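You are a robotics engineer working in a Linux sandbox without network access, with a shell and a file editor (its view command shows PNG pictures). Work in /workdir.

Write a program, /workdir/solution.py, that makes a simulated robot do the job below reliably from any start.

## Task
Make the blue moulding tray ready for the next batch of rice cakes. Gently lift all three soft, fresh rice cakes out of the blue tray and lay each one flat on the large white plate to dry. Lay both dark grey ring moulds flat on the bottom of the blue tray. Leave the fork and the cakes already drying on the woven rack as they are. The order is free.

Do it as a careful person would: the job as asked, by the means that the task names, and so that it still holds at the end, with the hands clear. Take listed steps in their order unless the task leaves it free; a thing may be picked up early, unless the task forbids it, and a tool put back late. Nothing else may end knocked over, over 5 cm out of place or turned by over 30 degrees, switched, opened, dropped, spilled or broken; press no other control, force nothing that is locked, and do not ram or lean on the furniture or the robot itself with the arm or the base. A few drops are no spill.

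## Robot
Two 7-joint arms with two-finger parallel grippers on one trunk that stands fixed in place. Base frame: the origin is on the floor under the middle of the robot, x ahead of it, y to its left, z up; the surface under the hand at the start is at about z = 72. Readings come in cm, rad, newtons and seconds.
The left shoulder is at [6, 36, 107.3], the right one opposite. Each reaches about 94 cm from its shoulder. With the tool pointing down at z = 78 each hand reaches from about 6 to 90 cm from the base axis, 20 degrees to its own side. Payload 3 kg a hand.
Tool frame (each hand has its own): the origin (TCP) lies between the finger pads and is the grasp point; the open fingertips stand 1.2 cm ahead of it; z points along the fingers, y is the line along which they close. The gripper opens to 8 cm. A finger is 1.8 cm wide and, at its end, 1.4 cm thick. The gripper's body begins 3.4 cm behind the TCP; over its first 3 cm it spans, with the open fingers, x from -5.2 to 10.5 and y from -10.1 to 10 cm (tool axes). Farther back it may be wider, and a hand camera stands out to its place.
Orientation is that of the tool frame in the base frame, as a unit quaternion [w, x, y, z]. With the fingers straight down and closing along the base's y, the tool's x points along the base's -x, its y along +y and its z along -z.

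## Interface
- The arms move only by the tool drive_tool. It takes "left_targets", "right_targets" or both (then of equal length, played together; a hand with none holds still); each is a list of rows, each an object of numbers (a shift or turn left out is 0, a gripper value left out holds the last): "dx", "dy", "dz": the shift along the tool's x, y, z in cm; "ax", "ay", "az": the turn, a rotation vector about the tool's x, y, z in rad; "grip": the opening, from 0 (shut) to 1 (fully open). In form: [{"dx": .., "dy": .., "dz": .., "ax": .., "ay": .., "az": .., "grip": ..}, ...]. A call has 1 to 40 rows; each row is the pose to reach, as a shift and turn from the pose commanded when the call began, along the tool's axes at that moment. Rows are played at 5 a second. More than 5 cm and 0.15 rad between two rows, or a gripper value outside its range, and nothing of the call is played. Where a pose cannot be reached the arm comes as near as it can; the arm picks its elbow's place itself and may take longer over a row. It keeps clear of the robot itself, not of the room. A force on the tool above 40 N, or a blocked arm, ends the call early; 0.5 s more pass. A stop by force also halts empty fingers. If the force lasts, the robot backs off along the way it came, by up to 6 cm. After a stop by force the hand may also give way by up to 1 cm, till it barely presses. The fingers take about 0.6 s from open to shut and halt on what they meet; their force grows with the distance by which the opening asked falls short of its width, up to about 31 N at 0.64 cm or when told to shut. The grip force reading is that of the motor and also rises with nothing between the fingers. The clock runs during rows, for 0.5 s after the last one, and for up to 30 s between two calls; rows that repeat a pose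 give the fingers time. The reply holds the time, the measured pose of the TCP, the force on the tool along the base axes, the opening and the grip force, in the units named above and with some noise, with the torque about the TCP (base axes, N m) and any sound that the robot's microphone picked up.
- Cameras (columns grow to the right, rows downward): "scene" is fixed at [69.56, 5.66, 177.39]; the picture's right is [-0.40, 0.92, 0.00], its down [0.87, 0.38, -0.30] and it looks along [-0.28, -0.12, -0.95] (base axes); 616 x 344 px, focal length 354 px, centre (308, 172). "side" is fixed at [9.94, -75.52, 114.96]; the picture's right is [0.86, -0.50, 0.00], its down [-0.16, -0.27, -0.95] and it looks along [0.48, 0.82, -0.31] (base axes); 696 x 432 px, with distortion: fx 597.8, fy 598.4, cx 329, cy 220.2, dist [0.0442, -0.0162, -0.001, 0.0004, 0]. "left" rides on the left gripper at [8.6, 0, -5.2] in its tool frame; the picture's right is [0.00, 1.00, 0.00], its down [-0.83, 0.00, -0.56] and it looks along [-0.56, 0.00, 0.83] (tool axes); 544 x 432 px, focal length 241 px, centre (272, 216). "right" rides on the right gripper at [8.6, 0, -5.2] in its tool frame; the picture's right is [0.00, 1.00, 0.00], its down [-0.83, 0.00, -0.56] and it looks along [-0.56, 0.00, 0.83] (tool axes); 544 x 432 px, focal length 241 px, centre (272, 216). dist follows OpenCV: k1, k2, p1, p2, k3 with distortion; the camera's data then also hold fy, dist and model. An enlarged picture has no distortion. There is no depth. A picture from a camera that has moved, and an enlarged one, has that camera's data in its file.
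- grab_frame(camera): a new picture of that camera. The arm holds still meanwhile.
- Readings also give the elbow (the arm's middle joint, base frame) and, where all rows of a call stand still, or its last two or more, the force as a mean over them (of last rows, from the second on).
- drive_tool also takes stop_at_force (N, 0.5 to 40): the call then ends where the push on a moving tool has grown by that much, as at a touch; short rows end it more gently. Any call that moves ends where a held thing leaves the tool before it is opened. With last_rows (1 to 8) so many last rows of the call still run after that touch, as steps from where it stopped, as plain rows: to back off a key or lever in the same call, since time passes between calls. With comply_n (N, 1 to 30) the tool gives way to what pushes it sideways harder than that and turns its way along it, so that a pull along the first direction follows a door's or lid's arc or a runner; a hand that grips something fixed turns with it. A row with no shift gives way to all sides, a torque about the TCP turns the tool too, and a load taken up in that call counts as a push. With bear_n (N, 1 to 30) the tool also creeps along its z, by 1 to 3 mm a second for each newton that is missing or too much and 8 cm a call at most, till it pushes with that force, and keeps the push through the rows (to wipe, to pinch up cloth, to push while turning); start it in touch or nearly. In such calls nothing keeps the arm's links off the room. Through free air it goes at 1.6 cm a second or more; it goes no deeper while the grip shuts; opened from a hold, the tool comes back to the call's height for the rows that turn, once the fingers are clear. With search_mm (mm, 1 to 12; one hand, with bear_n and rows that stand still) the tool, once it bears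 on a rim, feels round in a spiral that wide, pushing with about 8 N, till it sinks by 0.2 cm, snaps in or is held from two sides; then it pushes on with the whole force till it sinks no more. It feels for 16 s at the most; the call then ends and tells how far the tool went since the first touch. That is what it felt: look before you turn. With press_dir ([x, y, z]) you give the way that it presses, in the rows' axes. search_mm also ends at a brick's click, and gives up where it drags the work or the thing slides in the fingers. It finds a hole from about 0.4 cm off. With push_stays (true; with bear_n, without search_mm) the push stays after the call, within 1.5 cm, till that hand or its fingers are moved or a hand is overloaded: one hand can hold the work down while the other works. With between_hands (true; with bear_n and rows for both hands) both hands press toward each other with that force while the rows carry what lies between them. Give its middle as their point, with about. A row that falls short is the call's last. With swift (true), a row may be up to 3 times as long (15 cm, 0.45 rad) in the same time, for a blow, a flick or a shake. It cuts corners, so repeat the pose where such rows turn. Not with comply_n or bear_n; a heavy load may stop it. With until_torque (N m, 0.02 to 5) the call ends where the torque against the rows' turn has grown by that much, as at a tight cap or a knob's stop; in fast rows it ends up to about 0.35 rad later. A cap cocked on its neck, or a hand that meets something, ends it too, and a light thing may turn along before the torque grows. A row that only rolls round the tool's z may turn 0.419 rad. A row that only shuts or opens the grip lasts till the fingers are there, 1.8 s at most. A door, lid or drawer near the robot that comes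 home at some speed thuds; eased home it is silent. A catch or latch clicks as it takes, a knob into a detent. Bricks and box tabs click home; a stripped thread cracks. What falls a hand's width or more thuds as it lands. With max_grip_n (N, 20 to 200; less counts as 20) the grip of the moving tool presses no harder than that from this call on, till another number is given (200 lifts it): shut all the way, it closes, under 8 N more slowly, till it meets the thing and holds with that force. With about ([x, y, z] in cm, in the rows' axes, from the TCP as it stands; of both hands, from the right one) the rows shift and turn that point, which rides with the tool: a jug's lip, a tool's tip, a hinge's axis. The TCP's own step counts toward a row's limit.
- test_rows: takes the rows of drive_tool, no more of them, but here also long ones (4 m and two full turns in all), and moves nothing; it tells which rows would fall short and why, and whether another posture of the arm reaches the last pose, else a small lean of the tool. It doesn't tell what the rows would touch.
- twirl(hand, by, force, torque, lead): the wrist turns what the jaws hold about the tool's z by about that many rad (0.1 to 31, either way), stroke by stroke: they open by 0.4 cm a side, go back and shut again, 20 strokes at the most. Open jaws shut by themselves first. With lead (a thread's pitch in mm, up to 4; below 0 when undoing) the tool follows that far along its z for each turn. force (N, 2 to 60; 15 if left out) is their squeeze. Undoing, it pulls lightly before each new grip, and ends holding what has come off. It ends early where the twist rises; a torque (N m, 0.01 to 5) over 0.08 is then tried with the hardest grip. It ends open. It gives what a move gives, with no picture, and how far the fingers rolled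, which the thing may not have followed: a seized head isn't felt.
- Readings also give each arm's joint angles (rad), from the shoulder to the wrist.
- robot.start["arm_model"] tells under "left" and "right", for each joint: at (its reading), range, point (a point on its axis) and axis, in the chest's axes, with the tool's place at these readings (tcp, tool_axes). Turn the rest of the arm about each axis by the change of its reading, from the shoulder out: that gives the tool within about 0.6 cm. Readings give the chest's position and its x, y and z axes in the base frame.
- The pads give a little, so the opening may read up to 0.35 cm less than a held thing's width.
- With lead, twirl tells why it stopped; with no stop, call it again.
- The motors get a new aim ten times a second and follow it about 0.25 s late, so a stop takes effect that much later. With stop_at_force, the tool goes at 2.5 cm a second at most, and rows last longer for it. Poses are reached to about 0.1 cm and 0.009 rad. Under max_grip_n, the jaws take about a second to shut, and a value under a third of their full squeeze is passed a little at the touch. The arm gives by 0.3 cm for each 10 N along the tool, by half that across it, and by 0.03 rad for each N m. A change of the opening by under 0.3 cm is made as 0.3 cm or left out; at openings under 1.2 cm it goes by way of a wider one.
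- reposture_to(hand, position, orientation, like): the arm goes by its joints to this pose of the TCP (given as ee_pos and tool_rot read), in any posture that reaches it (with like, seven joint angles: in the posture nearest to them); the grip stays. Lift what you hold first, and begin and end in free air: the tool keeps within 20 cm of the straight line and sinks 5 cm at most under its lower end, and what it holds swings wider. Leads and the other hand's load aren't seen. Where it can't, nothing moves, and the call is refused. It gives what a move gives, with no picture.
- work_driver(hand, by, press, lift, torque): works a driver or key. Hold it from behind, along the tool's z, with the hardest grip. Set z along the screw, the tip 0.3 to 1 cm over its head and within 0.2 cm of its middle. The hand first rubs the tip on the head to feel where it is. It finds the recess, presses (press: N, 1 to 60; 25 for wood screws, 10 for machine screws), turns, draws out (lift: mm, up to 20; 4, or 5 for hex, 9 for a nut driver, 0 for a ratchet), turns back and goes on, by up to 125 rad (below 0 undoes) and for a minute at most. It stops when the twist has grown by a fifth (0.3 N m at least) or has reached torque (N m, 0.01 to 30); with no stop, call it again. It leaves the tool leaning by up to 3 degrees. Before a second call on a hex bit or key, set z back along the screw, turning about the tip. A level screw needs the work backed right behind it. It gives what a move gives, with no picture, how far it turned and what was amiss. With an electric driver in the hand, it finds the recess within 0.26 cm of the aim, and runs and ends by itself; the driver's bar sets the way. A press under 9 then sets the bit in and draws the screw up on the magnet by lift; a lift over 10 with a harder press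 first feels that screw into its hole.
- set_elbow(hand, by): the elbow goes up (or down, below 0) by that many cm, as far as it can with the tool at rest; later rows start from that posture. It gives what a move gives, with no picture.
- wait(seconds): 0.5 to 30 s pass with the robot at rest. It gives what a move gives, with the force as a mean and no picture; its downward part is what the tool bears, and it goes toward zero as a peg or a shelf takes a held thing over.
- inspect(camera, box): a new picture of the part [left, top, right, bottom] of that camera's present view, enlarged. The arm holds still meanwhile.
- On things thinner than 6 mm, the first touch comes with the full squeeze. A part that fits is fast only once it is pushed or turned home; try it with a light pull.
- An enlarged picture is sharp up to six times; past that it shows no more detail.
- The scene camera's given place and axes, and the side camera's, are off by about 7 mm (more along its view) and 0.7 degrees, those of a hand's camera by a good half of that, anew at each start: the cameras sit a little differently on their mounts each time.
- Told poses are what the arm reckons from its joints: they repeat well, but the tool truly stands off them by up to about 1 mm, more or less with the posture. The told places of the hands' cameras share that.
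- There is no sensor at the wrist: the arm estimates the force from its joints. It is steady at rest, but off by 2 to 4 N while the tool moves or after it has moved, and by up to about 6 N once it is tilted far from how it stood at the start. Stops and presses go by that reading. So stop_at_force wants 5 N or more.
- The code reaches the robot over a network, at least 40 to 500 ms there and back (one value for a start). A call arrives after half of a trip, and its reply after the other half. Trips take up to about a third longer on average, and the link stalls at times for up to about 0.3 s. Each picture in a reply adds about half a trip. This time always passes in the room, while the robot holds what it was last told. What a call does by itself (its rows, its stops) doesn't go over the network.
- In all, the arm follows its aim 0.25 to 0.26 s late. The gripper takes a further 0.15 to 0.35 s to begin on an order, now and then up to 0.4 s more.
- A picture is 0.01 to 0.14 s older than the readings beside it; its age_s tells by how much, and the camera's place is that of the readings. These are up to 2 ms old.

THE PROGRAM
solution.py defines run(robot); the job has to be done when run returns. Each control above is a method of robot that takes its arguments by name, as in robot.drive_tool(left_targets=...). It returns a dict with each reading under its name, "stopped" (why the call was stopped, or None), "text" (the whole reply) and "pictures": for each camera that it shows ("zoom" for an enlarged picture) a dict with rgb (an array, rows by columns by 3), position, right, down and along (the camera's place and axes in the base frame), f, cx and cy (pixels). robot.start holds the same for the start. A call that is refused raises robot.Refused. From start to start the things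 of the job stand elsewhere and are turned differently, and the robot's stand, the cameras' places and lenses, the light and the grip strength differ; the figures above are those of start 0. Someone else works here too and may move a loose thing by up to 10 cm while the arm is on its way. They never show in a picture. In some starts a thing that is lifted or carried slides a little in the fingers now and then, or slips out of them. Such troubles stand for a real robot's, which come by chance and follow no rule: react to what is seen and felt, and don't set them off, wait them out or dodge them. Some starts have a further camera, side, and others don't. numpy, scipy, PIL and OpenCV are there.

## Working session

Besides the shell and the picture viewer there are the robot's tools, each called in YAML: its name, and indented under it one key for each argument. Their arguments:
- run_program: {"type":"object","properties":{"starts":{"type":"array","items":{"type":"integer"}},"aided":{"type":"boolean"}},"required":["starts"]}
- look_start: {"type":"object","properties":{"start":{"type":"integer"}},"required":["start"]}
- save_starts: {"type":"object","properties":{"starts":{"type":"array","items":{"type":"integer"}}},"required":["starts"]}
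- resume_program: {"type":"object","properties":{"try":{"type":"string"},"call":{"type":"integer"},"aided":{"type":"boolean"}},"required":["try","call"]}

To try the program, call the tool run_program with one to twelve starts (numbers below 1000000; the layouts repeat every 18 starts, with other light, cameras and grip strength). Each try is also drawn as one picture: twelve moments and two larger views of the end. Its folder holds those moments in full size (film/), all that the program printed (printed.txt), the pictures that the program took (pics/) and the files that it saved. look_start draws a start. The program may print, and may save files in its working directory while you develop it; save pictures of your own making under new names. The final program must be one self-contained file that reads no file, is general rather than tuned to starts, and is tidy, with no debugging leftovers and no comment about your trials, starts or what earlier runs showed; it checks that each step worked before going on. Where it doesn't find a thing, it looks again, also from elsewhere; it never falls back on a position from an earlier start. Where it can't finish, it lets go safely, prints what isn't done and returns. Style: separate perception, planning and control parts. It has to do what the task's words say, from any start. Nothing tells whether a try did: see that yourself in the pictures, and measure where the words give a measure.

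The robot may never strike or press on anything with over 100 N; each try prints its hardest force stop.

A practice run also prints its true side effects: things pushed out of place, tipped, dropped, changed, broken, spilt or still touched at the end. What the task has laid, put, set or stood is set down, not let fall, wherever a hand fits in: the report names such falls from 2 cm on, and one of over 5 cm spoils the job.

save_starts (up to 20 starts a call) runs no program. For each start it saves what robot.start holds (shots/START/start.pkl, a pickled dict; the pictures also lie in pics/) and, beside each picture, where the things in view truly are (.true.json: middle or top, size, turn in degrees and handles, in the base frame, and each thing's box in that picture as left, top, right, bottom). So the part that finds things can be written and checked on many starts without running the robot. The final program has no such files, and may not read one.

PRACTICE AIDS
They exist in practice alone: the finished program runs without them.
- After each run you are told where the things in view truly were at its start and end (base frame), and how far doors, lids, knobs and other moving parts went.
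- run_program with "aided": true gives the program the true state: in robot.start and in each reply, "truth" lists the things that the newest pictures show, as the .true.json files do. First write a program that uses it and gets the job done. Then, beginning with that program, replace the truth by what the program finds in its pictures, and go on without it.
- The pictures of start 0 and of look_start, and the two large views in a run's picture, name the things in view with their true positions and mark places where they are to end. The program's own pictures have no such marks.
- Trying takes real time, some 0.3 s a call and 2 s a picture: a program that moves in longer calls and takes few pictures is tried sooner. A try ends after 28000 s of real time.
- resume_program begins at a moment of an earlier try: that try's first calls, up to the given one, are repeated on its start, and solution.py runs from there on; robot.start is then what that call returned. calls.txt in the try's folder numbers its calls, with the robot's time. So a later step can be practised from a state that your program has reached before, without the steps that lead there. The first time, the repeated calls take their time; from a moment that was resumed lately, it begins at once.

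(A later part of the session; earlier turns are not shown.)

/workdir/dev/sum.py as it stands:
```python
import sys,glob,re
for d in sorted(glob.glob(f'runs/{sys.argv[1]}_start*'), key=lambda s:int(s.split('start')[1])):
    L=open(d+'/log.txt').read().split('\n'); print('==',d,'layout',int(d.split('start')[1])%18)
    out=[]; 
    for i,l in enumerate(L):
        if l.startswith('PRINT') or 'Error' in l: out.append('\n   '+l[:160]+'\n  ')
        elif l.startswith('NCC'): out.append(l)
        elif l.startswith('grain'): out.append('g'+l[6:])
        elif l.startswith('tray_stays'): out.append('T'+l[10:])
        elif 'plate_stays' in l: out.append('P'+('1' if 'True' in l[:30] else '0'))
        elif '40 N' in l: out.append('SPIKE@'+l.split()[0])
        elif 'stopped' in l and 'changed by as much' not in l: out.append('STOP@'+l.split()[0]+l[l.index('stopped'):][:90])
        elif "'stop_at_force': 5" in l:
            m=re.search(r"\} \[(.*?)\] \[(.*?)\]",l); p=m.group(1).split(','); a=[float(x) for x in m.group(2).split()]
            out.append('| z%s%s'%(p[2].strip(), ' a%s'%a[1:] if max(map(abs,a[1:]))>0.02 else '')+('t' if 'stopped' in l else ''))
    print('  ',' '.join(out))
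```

run_program:
  starts: [59,42,43,44,45,46,47]
  aided: true

```text
start 59: the program ran to its end; ended at 306 s after 137 calls; force stops 0; side effects: none; picture: runs/011_start59/film.png
truly, at the start (base frame, cm): fresh rice cake middle [40.1, -3.6, 73.1]; dinner plate middle [90.6, -12.2, 73.4], turned 121.0 degrees; fresh rice cake middle [33.9, -1.6, 73.0]; fresh rice cake middle [34.9, -12.1, 73.1]; ring mould middle [57.9, 12.0, 72.6], turned 75.0 degrees; blue tray top [39.7, -9.0, 72.4], turned 91.0 degrees; ring mould middle [75.4, 13.9, 72.6], turned -58.0 degrees; drying rice cake middle [60.6, 29.0, 72.7], turned -154.0 degrees; drying rice cake middle [60.7, 23.1, 72.7], turned 67.0 degrees; drying rice cake middle [54.2, 30.0, 72.7], turned 144.0 degrees; drying rice cake middle [67.1, 29.2, 72.7], turned -110.0 degrees; drying rice cake middle [54.4, 24.3, 72.7], turned -82.0 degrees; drying rice cake middle [60.3, 35.2, 72.7], turned -164.0 degrees; drying rice cake middle [67.0, 23.6, 72.7], turned 154.0 degrees; drying rice cake middle [67.0, 34.6, 72.7], turned -11.0 degrees; drying rice cake middle [54.1, 35.9, 72.7], turned -48.0 degrees
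truly, at the end (base frame, cm): fresh rice cake middle [91.9, -15.6, 73.4]; dinner plate middle [90.6, -12.2, 73.4], turned 121.0 degrees; fresh rice cake middle [86.6, -13.1, 73.5]; fresh rice cake middle [90.1, -8.1, 73.4]; ring mould middle [34.4, -13.3, 73.1], turned 76.0 degrees; blue tray top [39.5, -8.2, 72.4], turned 90.0 degrees; ring mould middle [34.4, -3.2, 73.0], turned -59.0 degrees; drying rice cake middle [43.1, 48.2, 72.7], turned -101.0 degrees; drying rice cake middle [42.6, 42.1, 72.7], turned -136.0 degrees; drying rice cake middle [49.0, 41.9, 72.7], turned -128.0 degrees; drying rice cake middle [49.2, 47.9, 72.7], turned 74.0 degrees; drying rice cake middle [37.0, 47.1, 72.7], turned -151.0 degrees; drying rice cake middle [47.7, 53.6, 72.8], turned 8.0 degrees; drying rice cake middle [41.9, 36.4, 72.7], turned -90.0 degrees; drying rice cake middle [41.4, 53.5, 72.7], turned 80.0 degrees; drying rice cake middle [48.4, 36.4, 72.7], turned 30.0 degrees
Done: the cakes lie on the plate and the rings in the tray.

start 42: the program ran to its end; ended at 295 s after 137 calls; force stops 0; side effects: none; picture: runs/011_start42/film.png
truly, at the start (base frame, cm): fresh rice cake middle [33.3, -13.2, 73.0]; dinner plate middle [69.9, -15.5, 73.4], turned 49.0 degrees; fresh rice cake middle [39.4, -15.2, 73.0]; fresh rice cake middle [38.7, -4.9, 73.0]; ring mould middle [60.5, 9.3, 72.6], turned -169.0 degrees; blue tray top [33.8, -8.0, 72.3], turned -89.0 degrees; ring mould middle [69.6, 9.1, 72.6], turned 162.0 degrees; drying rice cake middle [55.7, 18.1, 72.7], turned 67.0 degrees; drying rice cake middle [62.0, 18.6, 72.7], turned 154.0 degrees; drying rice cake middle [55.6, 24.0, 72.7], turned -154.0 degrees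; drying rice cake middle [62.1, 24.2, 72.7], turned -110.0 degrees; drying rice cake middle [49.4, 19.3, 72.7], turned -82.0 degrees; drying rice cake middle [67.4, 18.7, 72.8], turned -113.0 degrees; drying rice cake middle [49.2, 25.1, 72.7], turned 144.0 degrees; drying rice cake middle [67.3, 23.9, 72.8], turned -97.0 degrees; drying rice cake middle [55.3, 30.2, 72.7], turned -164.0 degrees
truly, at the end (base frame, cm): fresh rice cake middle [67.9, -12.1, 73.4]; dinner plate middle [69.9, -15.5, 73.4], turned 49.0 degrees; fresh rice cake middle [68.1, -18.5, 73.4]; fresh rice cake middle [73.8, -15.3, 73.5]; ring mould middle [39.1, -2.8, 72.9], turned -169.0 degrees; blue tray top [33.9, -8.0, 72.3], turned -89.0 degrees; ring mould middle [38.6, -13.1, 72.9], turned 162.0 degrees; drying rice cake middle [44.2, 42.9, 72.7], turned 74.0 degrees; drying rice cake middle [42.7, 48.6, 72.8], turned 8.0 degrees; drying rice cake middle [49.1, 48.5, 72.8], turned -76.0 degrees; drying rice cake middle [50.9, 42.8, 72.7], turned -121.0 degrees; drying rice cake middle [38.1, 43.2, 72.7], turned -101.0 degrees; drying rice cake middle [44.0, 36.9, 72.7], turned -128.0 degrees; drying rice cake middle [43.4, 53.9, 72.7], turned -162.0 degrees; drying rice cake middle [36.4, 48.6, 72.7], turned 80.0 degrees; drying rice cake middle [50.0, 36.6, 72.8], turned 173.0 degrees
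Done: the cakes lie on the plate and the rings in the tray.

start 43: the program ran to its end; ended at 500 s after 272 calls; force stops 0; side effects: none; picture: runs/011_start43/film.png
truly, at the start (base frame, cm): fresh rice cake middle [34.8, -12.5, 73.0]; dinner plate middle [74.4, -12.3, 73.5], turned 7.0 degrees; fresh rice cake middle [40.9, -14.5, 73.0]; fresh rice cake middle [40.0, -4.1, 73.0]; ring mould middle [54.3, -1.3, 72.6], turned -174.0 degrees; blue tray top [35.2, -7.3, 72.3], turned -88.0 degrees; ring mould middle [71.8, 10.6, 72.6], turned -89.0 degrees; drying rice cake middle [62.0, 18.6, 72.7], turned 154.0 degrees; drying rice cake middle [62.1, 24.2, 72.7], turned -110.0 degrees; drying rice cake middle [67.4, 18.7, 72.8], turned -113.0 degrees; drying rice cake middle [55.7, 18.1, 72.7], turned 67.0 degrees; drying rice cake middle [67.3, 23.9, 72.8], turned -97.0 degrees; drying rice cake middle [55.6, 24.0, 72.7], turned -154.0 degrees; drying rice cake middle [62.0, 29.7, 72.7], turned -11.0 degrees; drying rice cake middle [72.7, 18.7, 72.8], turned 64.0 degrees; drying rice cake middle [67.3, 29.2, 72.8], turned 6.0 degrees
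truly, at the end (base frame, cm): fresh rice cake middle [72.6, -8.9, 73.4]; dinner plate middle [74.4, -12.3, 73.5], turned 7.0 degrees; fresh rice cake middle [72.3, -15.6, 73.4]; fresh rice cake middle [77.7, -11.9, 73.6]; ring mould middle [39.9, -2.1, 72.9], turned 180.0 degrees; blue tray top [35.2, -7.3, 72.3], turned -88.0 degrees; ring mould middle [71.8, 10.6, 72.6], turned -89.0 degrees; drying rice cake middle [44.2, 42.9, 72.7], turned 74.0 degrees; drying rice cake middle [42.7, 48.6, 72.8], turned 8.0 degrees; drying rice cake middle [49.1, 48.5, 72.8], turned -76.0 degrees; drying rice cake middle [50.8, 42.8, 72.7], turned -121.0 degrees; drying rice cake middle [38.1, 43.2, 72.7], turned -101.0 degrees; drying rice cake middle [44.0, 36.9, 72.7], turned -128.0 degrees; drying rice cake middle [43.4, 53.9, 72.7], turned -162.0 degrees; drying rice cake middle [36.4, 48.6, 72.7], turned 80.0 degrees; drying rice cake middle [50.0, 36.6, 72.8], turned 173.0 degrees
Not done: a ring mould does not lie well in the tray; a ring mould does not lie well in the tray.

start 44: the program ran to its end; ended at 285 s after 132 calls; force stops 0; side effects: none; picture: runs/011_start44/film.png
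truly, at the start (base frame, cm): fresh rice cake middle [34.1, -11.3, 73.1]; dinner plate middle [77.5, -8.2, 73.5], turned -16.0 degrees; fresh rice cake middle [33.4, -18.3, 73.2]; fresh rice cake middle [42.6, -15.6, 73.2]; ring mould middle [74.9, 15.2, 72.8], turned -102.0 degrees; blue tray top [39.2, -11.2, 72.4], turned -175.0 degrees; ring mould middle [64.8, 14.4, 72.6], turned 118.0 degrees; drying rice cake middle [62.0, 23.6, 72.7], turned 154.0 degrees; drying rice cake middle [67.4, 23.7, 72.8], turned -113.0 degrees; drying rice cake middle [55.7, 23.1, 72.7], turned 67.0 degrees; drying rice cake middle [72.7, 23.7, 72.8], turned 64.0 degrees; drying rice cake middle [62.1, 29.2, 72.7], turned -110.0 degrees; drying rice cake middle [67.3, 28.9, 72.8], turned -97.0 degrees; drying rice cake middle [55.6, 29.0, 72.7], turned -154.0 degrees; drying rice cake middle [49.4, 24.3, 72.7], turned -82.0 degrees; drying rice cake middle [72.5, 29.1, 72.7], turned 10.0 degrees
truly, at the end (base frame, cm): fresh rice cake middle [77.8, -4.9, 73.5]; dinner plate middle [77.5, -8.2, 73.5], turned -16.0 degrees; fresh rice cake middle [73.9, -9.3, 73.5]; fresh rice cake middle [80.3, -11.0, 73.6]; ring mould middle [31.5, -11.5, 73.0], turned -103.0 degrees; blue tray top [39.3, -11.0, 72.4], turned -175.0 degrees; ring mould middle [45.1, -15.4, 73.1], turned 119.0 degrees; drying rice cake middle [44.2, 47.9, 72.7], turned 74.0 degrees; drying rice cake middle [44.0, 41.9, 72.7], turned -128.0 degrees; drying rice cake middle [50.0, 41.6, 72.8], turned 173.0 degrees; drying rice cake middle [50.8, 47.8, 72.7], turned -121.0 degrees; drying rice cake middle [38.1, 48.2, 72.7], turned -101.0 degrees; drying rice cake middle [37.6, 42.1, 72.7], turned -136.0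 degrees; drying rice cake middle [43.4, 36.4, 72.7], turned 30.0 degrees; drying rice cake middle [42.7, 53.6, 72.8], turned 8.0 degrees; drying rice cake middle [49.1, 53.5, 72.8], turned -76.0 degrees
Done: the cakes lie on the plate and the rings in the tray.

start 45: the program ran to its end; ended at 280 s after 135 calls; force stops 0; side effects: none; picture: runs/011_start45/film.png
truly, at the start (base frame, cm): fresh rice cake middle [33.3, -3.2, 73.0]; dinner plate middle [69.7, -4.9, 73.4], turned -76.0 degrees; fresh rice cake middle [39.4, -5.2, 73.0]; fresh rice cake middle [38.7, 5.1, 73.0]; ring mould middle [58.4, 19.2, 72.6], turned -161.0 degrees; blue tray top [33.8, 2.1, 72.3], turned -89.0 degrees; ring mould middle [75.0, 19.3, 72.8], turned -147.0 degrees; drying rice cake middle [49.4, 29.3, 72.7], turned -82.0 degrees; drying rice cake middle [55.7, 28.1, 72.7], turned 67.0 degrees; drying rice cake middle [43.5, 30.5, 72.8], turned 43.0 degrees; drying rice cake middle [49.2, 35.1, 72.7], turned 144.0 degrees; drying rice cake middle [55.6, 34.0, 72.7], turned -154.0 degrees; drying rice cake middle [62.0, 28.6, 72.7], turned 154.0 degrees; drying rice cake middle [44.0, 36.1, 72.7], turned -156.0 degrees; drying rice cake middle [62.1, 34.2, 72.7], turned -110.0 degrees; drying rice cake middle [37.6, 29.7, 72.7], turned 112.0 degrees
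truly, at the end (base frame, cm): fresh rice cake middle [68.1, -1.6, 73.4]; dinner plate middle [69.7, -4.9, 73.4], turned -76.0 degrees; fresh rice cake middle [67.9, -8.0, 73.4]; fresh rice cake middle [73.7, -4.6, 73.5]; ring mould middle [38.7, 7.2, 72.9], turned 156.0 degrees; blue tray top [34.0, 2.1, 72.3], turned -89.0 degrees; ring mould middle [38.7, -2.5, 72.9], turned -148.0 degrees; drying rice cake middle [44.0, 46.9, 72.7], turned -128.0 degrees; drying rice cake middle [43.4, 41.4, 72.7], turned 30.0 degrees; drying rice cake middle [50.0, 46.6, 72.8], turned 173.0 degrees; drying rice cake middle [49.0, 41.0, 72.7], turned -48.0 degrees; drying rice cake middle [37.6, 47.1, 72.7], turned -136.0 degrees; drying rice cake middle [44.2, 52.9, 72.7], turned 74.0 degrees; drying rice cake middle [36.9, 41.4, 72.7], turned -90.0 degrees; drying rice cake middle [44.0, 36.1, 72.7], turned -156.0 degrees; drying rice cake middle [50.8, 52.8, 72.7], turned -121.0 degrees
Done: the cakes lie on the plate and the rings in the tray.

start 46: the program ran to its end; ended at 340 s after 160 calls; force stops 0; side effects: none; picture: runs/011_start46/film.png
truly, at the start (base frame, cm): fresh rice cake middle [38.3, -8.2, 73.0]; dinner plate middle [76.3, -10.2, 73.4], turned -98.0 degrees; fresh rice cake middle [44.4, -10.2, 73.0]; fresh rice cake middle [43.7, 0.1, 73.0]; ring mould middle [61.2, 11.0, 72.6], turned 44.0 degrees; blue tray top [38.8, -3.0, 72.3], turned -89.0 degrees; ring mould middle [76.8, 13.3, 72.6], turned 20.0 degrees; drying rice cake middle [67.0, 23.6, 72.7], turned 154.0 degrees; drying rice cake middle [67.1, 29.2, 72.7], turned -110.0 degrees; drying rice cake middle [60.7, 23.1, 72.7], turned 67.0 degrees; drying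 rice cake middle [60.6, 29.0, 72.7], turned -154.0 degrees; drying rice cake middle [72.4, 23.7, 72.8], turned -113.0 degrees; drying rice cake middle [72.3, 28.9, 72.8], turned -97.0 degrees; drying rice cake middle [67.0, 34.6, 72.7], turned -11.0 degrees; drying rice cake middle [60.3, 35.2, 72.7], turned -164.0 degrees; drying rice cake middle [54.4, 24.3, 72.7], turned -82.0 degrees
truly, at the end (base frame, cm): fresh rice cake middle [74.5, -6.8, 73.4]; dinner plate middle [76.3, -10.2, 73.4], turned -98.0 degrees; fresh rice cake middle [74.4, -13.5, 73.4]; fresh rice cake middle [80.2, -10.0, 73.5]; ring mould middle [44.1, -7.8, 72.9], turned 44.0 degrees; blue tray top [38.9, -2.9, 72.3], turned -89.0 degrees; ring mould middle [43.5, 2.2, 72.9], turned 21.0 degrees; drying rice cake middle [43.1, 48.2, 72.7], turned -101.0 degrees; drying rice cake middle [42.6, 42.1, 72.7], turned -136.0 degrees; drying rice cake middle [49.0, 41.9, 72.7], turned -128.0 degrees; drying rice cake middle [49.2, 47.9, 72.7], turned 74.0 degrees; drying rice cake middle [37.0, 47.1, 72.7], turned -151.0 degrees; drying rice cake middle [47.7, 53.6, 72.8], turned 8.0 degrees; drying rice cake middle [41.9, 36.4, 72.7], turned -90.0 degrees; drying rice cake middle [41.4, 53.5, 72.7], turned 80.0 degrees; drying rice cake middle [48.4, 36.4, 72.7], turned 30.0 degrees
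Done: the cakes lie on the plate and the rings in the tray.

start 47: the program ran to its end; ended at 268 s after 133 calls; force stops 0; side effects: none; picture: runs/011_start47/film.png
truly, at the start (base frame, cm): fresh rice cake middle [34.8, -2.6, 73.0]; dinner plate middle [74.2, -3.0, 73.5], turned -80.0 degrees; fresh rice cake middle [40.4, -5.6, 73.0]; fresh rice cake middle [41.5, 4.7, 73.0]; ring mould middle [63.8, 18.2, 72.6], turned -50.0 degrees; blue tray top [36.2, 2.5, 72.3], turned -99.0 degrees; ring mould middle [74.5, 19.6, 72.8], turned 39.0 degrees; drying rice cake middle [55.7, 28.1, 72.7], turned 67.0 degrees; drying rice cake middle [62.0, 28.6, 72.7], turned 154.0 degrees; drying rice cake middle [55.6, 34.0, 72.7], turned -154.0 degrees; drying rice cake middle [62.1, 34.2, 72.7], turned -110.0 degrees; drying rice cake middle [49.4, 29.3, 72.7], turned -82.0 degrees; drying rice cake middle [67.4, 28.7, 72.8], turned -113.0 degrees; drying rice cake middle [67.3, 33.9, 72.8], turned -97.0 degrees; drying rice cake middle [49.2, 35.1, 72.7], turned 144.0 degrees; drying rice cake middle [62.0, 39.6, 72.7], turned -11.0 degrees
truly, at the end (base frame, cm): fresh rice cake middle [71.7, 0.4, 73.4]; dinner plate middle [74.2, -3.0, 73.5], turned -80.0 degrees; fresh rice cake middle [71.1, -5.4, 73.4]; fresh rice cake middle [77.7, -2.8, 73.6]; ring mould middle [41.2, 6.8, 72.9], turned -50.0 degrees; blue tray top [36.2, 2.5, 72.3], turned -99.0 degrees; ring mould middle [39.8, -3.0, 72.9], turned 37.0 degrees; drying rice cake middle [44.0, 46.9, 72.7], turned -128.0 degrees; drying rice cake middle [43.4, 41.4, 72.7], turned 30.0 degrees; drying rice cake middle [50.0, 46.6, 72.8], turned 173.0 degrees; drying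 rice cake middle [49.1, 40.9, 72.7], turned -48.0 degrees; drying rice cake middle [37.6, 47.1, 72.7], turned -136.0 degrees; drying rice cake middle [44.2, 52.9, 72.7], turned 74.0 degrees; drying rice cake middle [36.9, 41.4, 72.7], turned -90.0 degrees; drying rice cake middle [44.0, 36.1, 72.7], turned -156.0 degrees; drying rice cake middle [50.9, 52.8, 72.7], turned -121.0 degrees
Done: the cakes lie on the plate and the rings in the tray.
```

```bash
cd /workdir && python3 dev/sum.py 011 | head -120; ls runs | tail -20
```

```text
== runs/011_start42 layout 6
   | z73.51t g0.1853 NCC 0.95 [-2  0] g0.1624 P1 | z74.53 | z73.52t g0.1053 NCC 0.93 [-1  0] g0.0805 P1 | z74.55 | z73.63 a[-0.1, 0.0]t g0.1557 NCC 0.96 [-2  0] g0.106 P1 | z74.59 a[-0.11, 0.01] | z73.2t T 0.0 0.0 | z73.65t | z73.22t T 0.25 0.0 | z73.77t 
   PRINT Done: the cakes lie on the plate and the rings in the tray.
  
== runs/011_start43 layout 7
   | z73.54t g0.1628 NCC 0.97 [-1  0] g0.155 P1 | z74.48 | z73.53t g0.0642 NCC 0.93 [-1  0] g0.0648 P1 | z74.57 | z73.63 a[-0.09, -0.0]t g0.1323 NCC 0.93 [-4  0] g0.1015 P1 | z74.64 a[-0.1, 0.0] | z73.27t T 0.0 0.0 | z73.71t | z73.54t T 0.0 0.0 | z73.73t | z73.53t T 0.0 0.0 | z73.71t | z73.53t T 0.0 0.0 | z73.72t | z73.56t T 0.0 0.0 | z73.73t | z73.53t T 0.0 0.0 | z73.7t | z73.55t T 0.0 0.0 | z73.67t | z73.53t T 0.0 0.0 | z73.69t 
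   PRINT Not done: a ring mould does not lie well in the tray; a ring mould does not lie well in the tray.
  
== runs/011_start44 layout 8
   | z73.74t g0.1176 NCC 0.93 [-2  0] g0.1068 P1 | z74.45 | z73.69t g0.1007 NCC 0.97 [-2  0] g0.1393 P1 | z74.47 | z73.76t g0.203 NCC 0.93 [-2  0] g0.1335 P1 | z74.53 | z73.23t T 0.0 0.0 | z73.91t | z73.51t T 0.0 0.0 | z74.04t 
   PRINT Done: the cakes lie on the plate and the rings in the tray.
  
== runs/011_start45 layout 9
   | z73.45t g0.1827 NCC 0.92 [-2  0] g0.1985 P1 | z74.51 | z73.44t g0.1624 NCC 0.96 [-1  0] g0.1666 P1 | z74.56 | z73.53 a[-0.1, -0.0]t g0.1568 NCC 0.92 [-3  0] g0.1278 P1 | z74.51 a[-0.11, 0.0] | z73.55t T 0.0 0.0 | z73.75t | z73.27t T 0.0 0.0 | z73.71t 
   PRINT Done: the cakes lie on the plate and the rings in the tray.
  
== runs/011_start46 layout 10
   | z73.62t g0.1447 NCC 0.92 [-2  0] g0.1042 P1 | z74.5 | z73.62t g0.0883 NCC 0.95 [-1  0] g0.086 P1 | z74.58 | z73.68 a[0.1, -0.0]t g0.1183 NCC 0.9 [-2  0] g0.087 P1 | z74.6 a[0.1, 0.0] | z73.23t T 0.0 0.0 | z73.67t | z73.25t T 0.0 0.0 | z73.71t | z73.54t T 0.0 0.0 | z73.71t 
   PRINT Done: the cakes lie on the plate and the rings in the tray.
  
== runs/011_start47 layout 11
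   | z73.53t g0.1369 NCC 0.93 [-2  0] g0.1145 P1 | z74.52 | z73.55t g0.1042 NCC 0.96 [-1  0] g0.1036 P1 | z74.51 | z73.62 a[-0.1, -0.0]t g0.1428 NCC 0.91 [-4  0] g0.0729 P1 | z74.57 a[-0.1, -0.0] | z73.23t T 0.0 0.0 | z73.67t | z73.44t T 0.0 0.0 | z73.77t 
   PRINT Done: the cakes lie on the plate and the rings in the tray.
  
== runs/011_start59 layout 5
   | z73.72t g0.1355 NCC 0.94 [-2  0] g0.0994 P1 | z75.18 a[-0.7, 0.0] | z73.62t g0.1594 NCC 0.97 [-1  0] g0.1192 P1 | z75.32 a[-0.7, -0.0] | z73.66 a[-0.1, -0.0]t g0.1164 NCC 0.84 [-3  0] g0.121 P1 | z74.76 a[-0.3, -0.0] | z73.19t T 0.0 0.0 | z73.83t | z73.21t T 0.0 0.0 | z73.8t 
   PRINT Done: the cakes lie on the plate and the rings in the tray.
  
008_start22
008_start24
008_start25
008_start26
008_start28
009_start19
009_start20
010_start36
010_start37
010_start38
010_start39
010_start40
010_start41
011_start42
011_start43
011_start44
011_start45
011_start46
011_start47
011_start59
```

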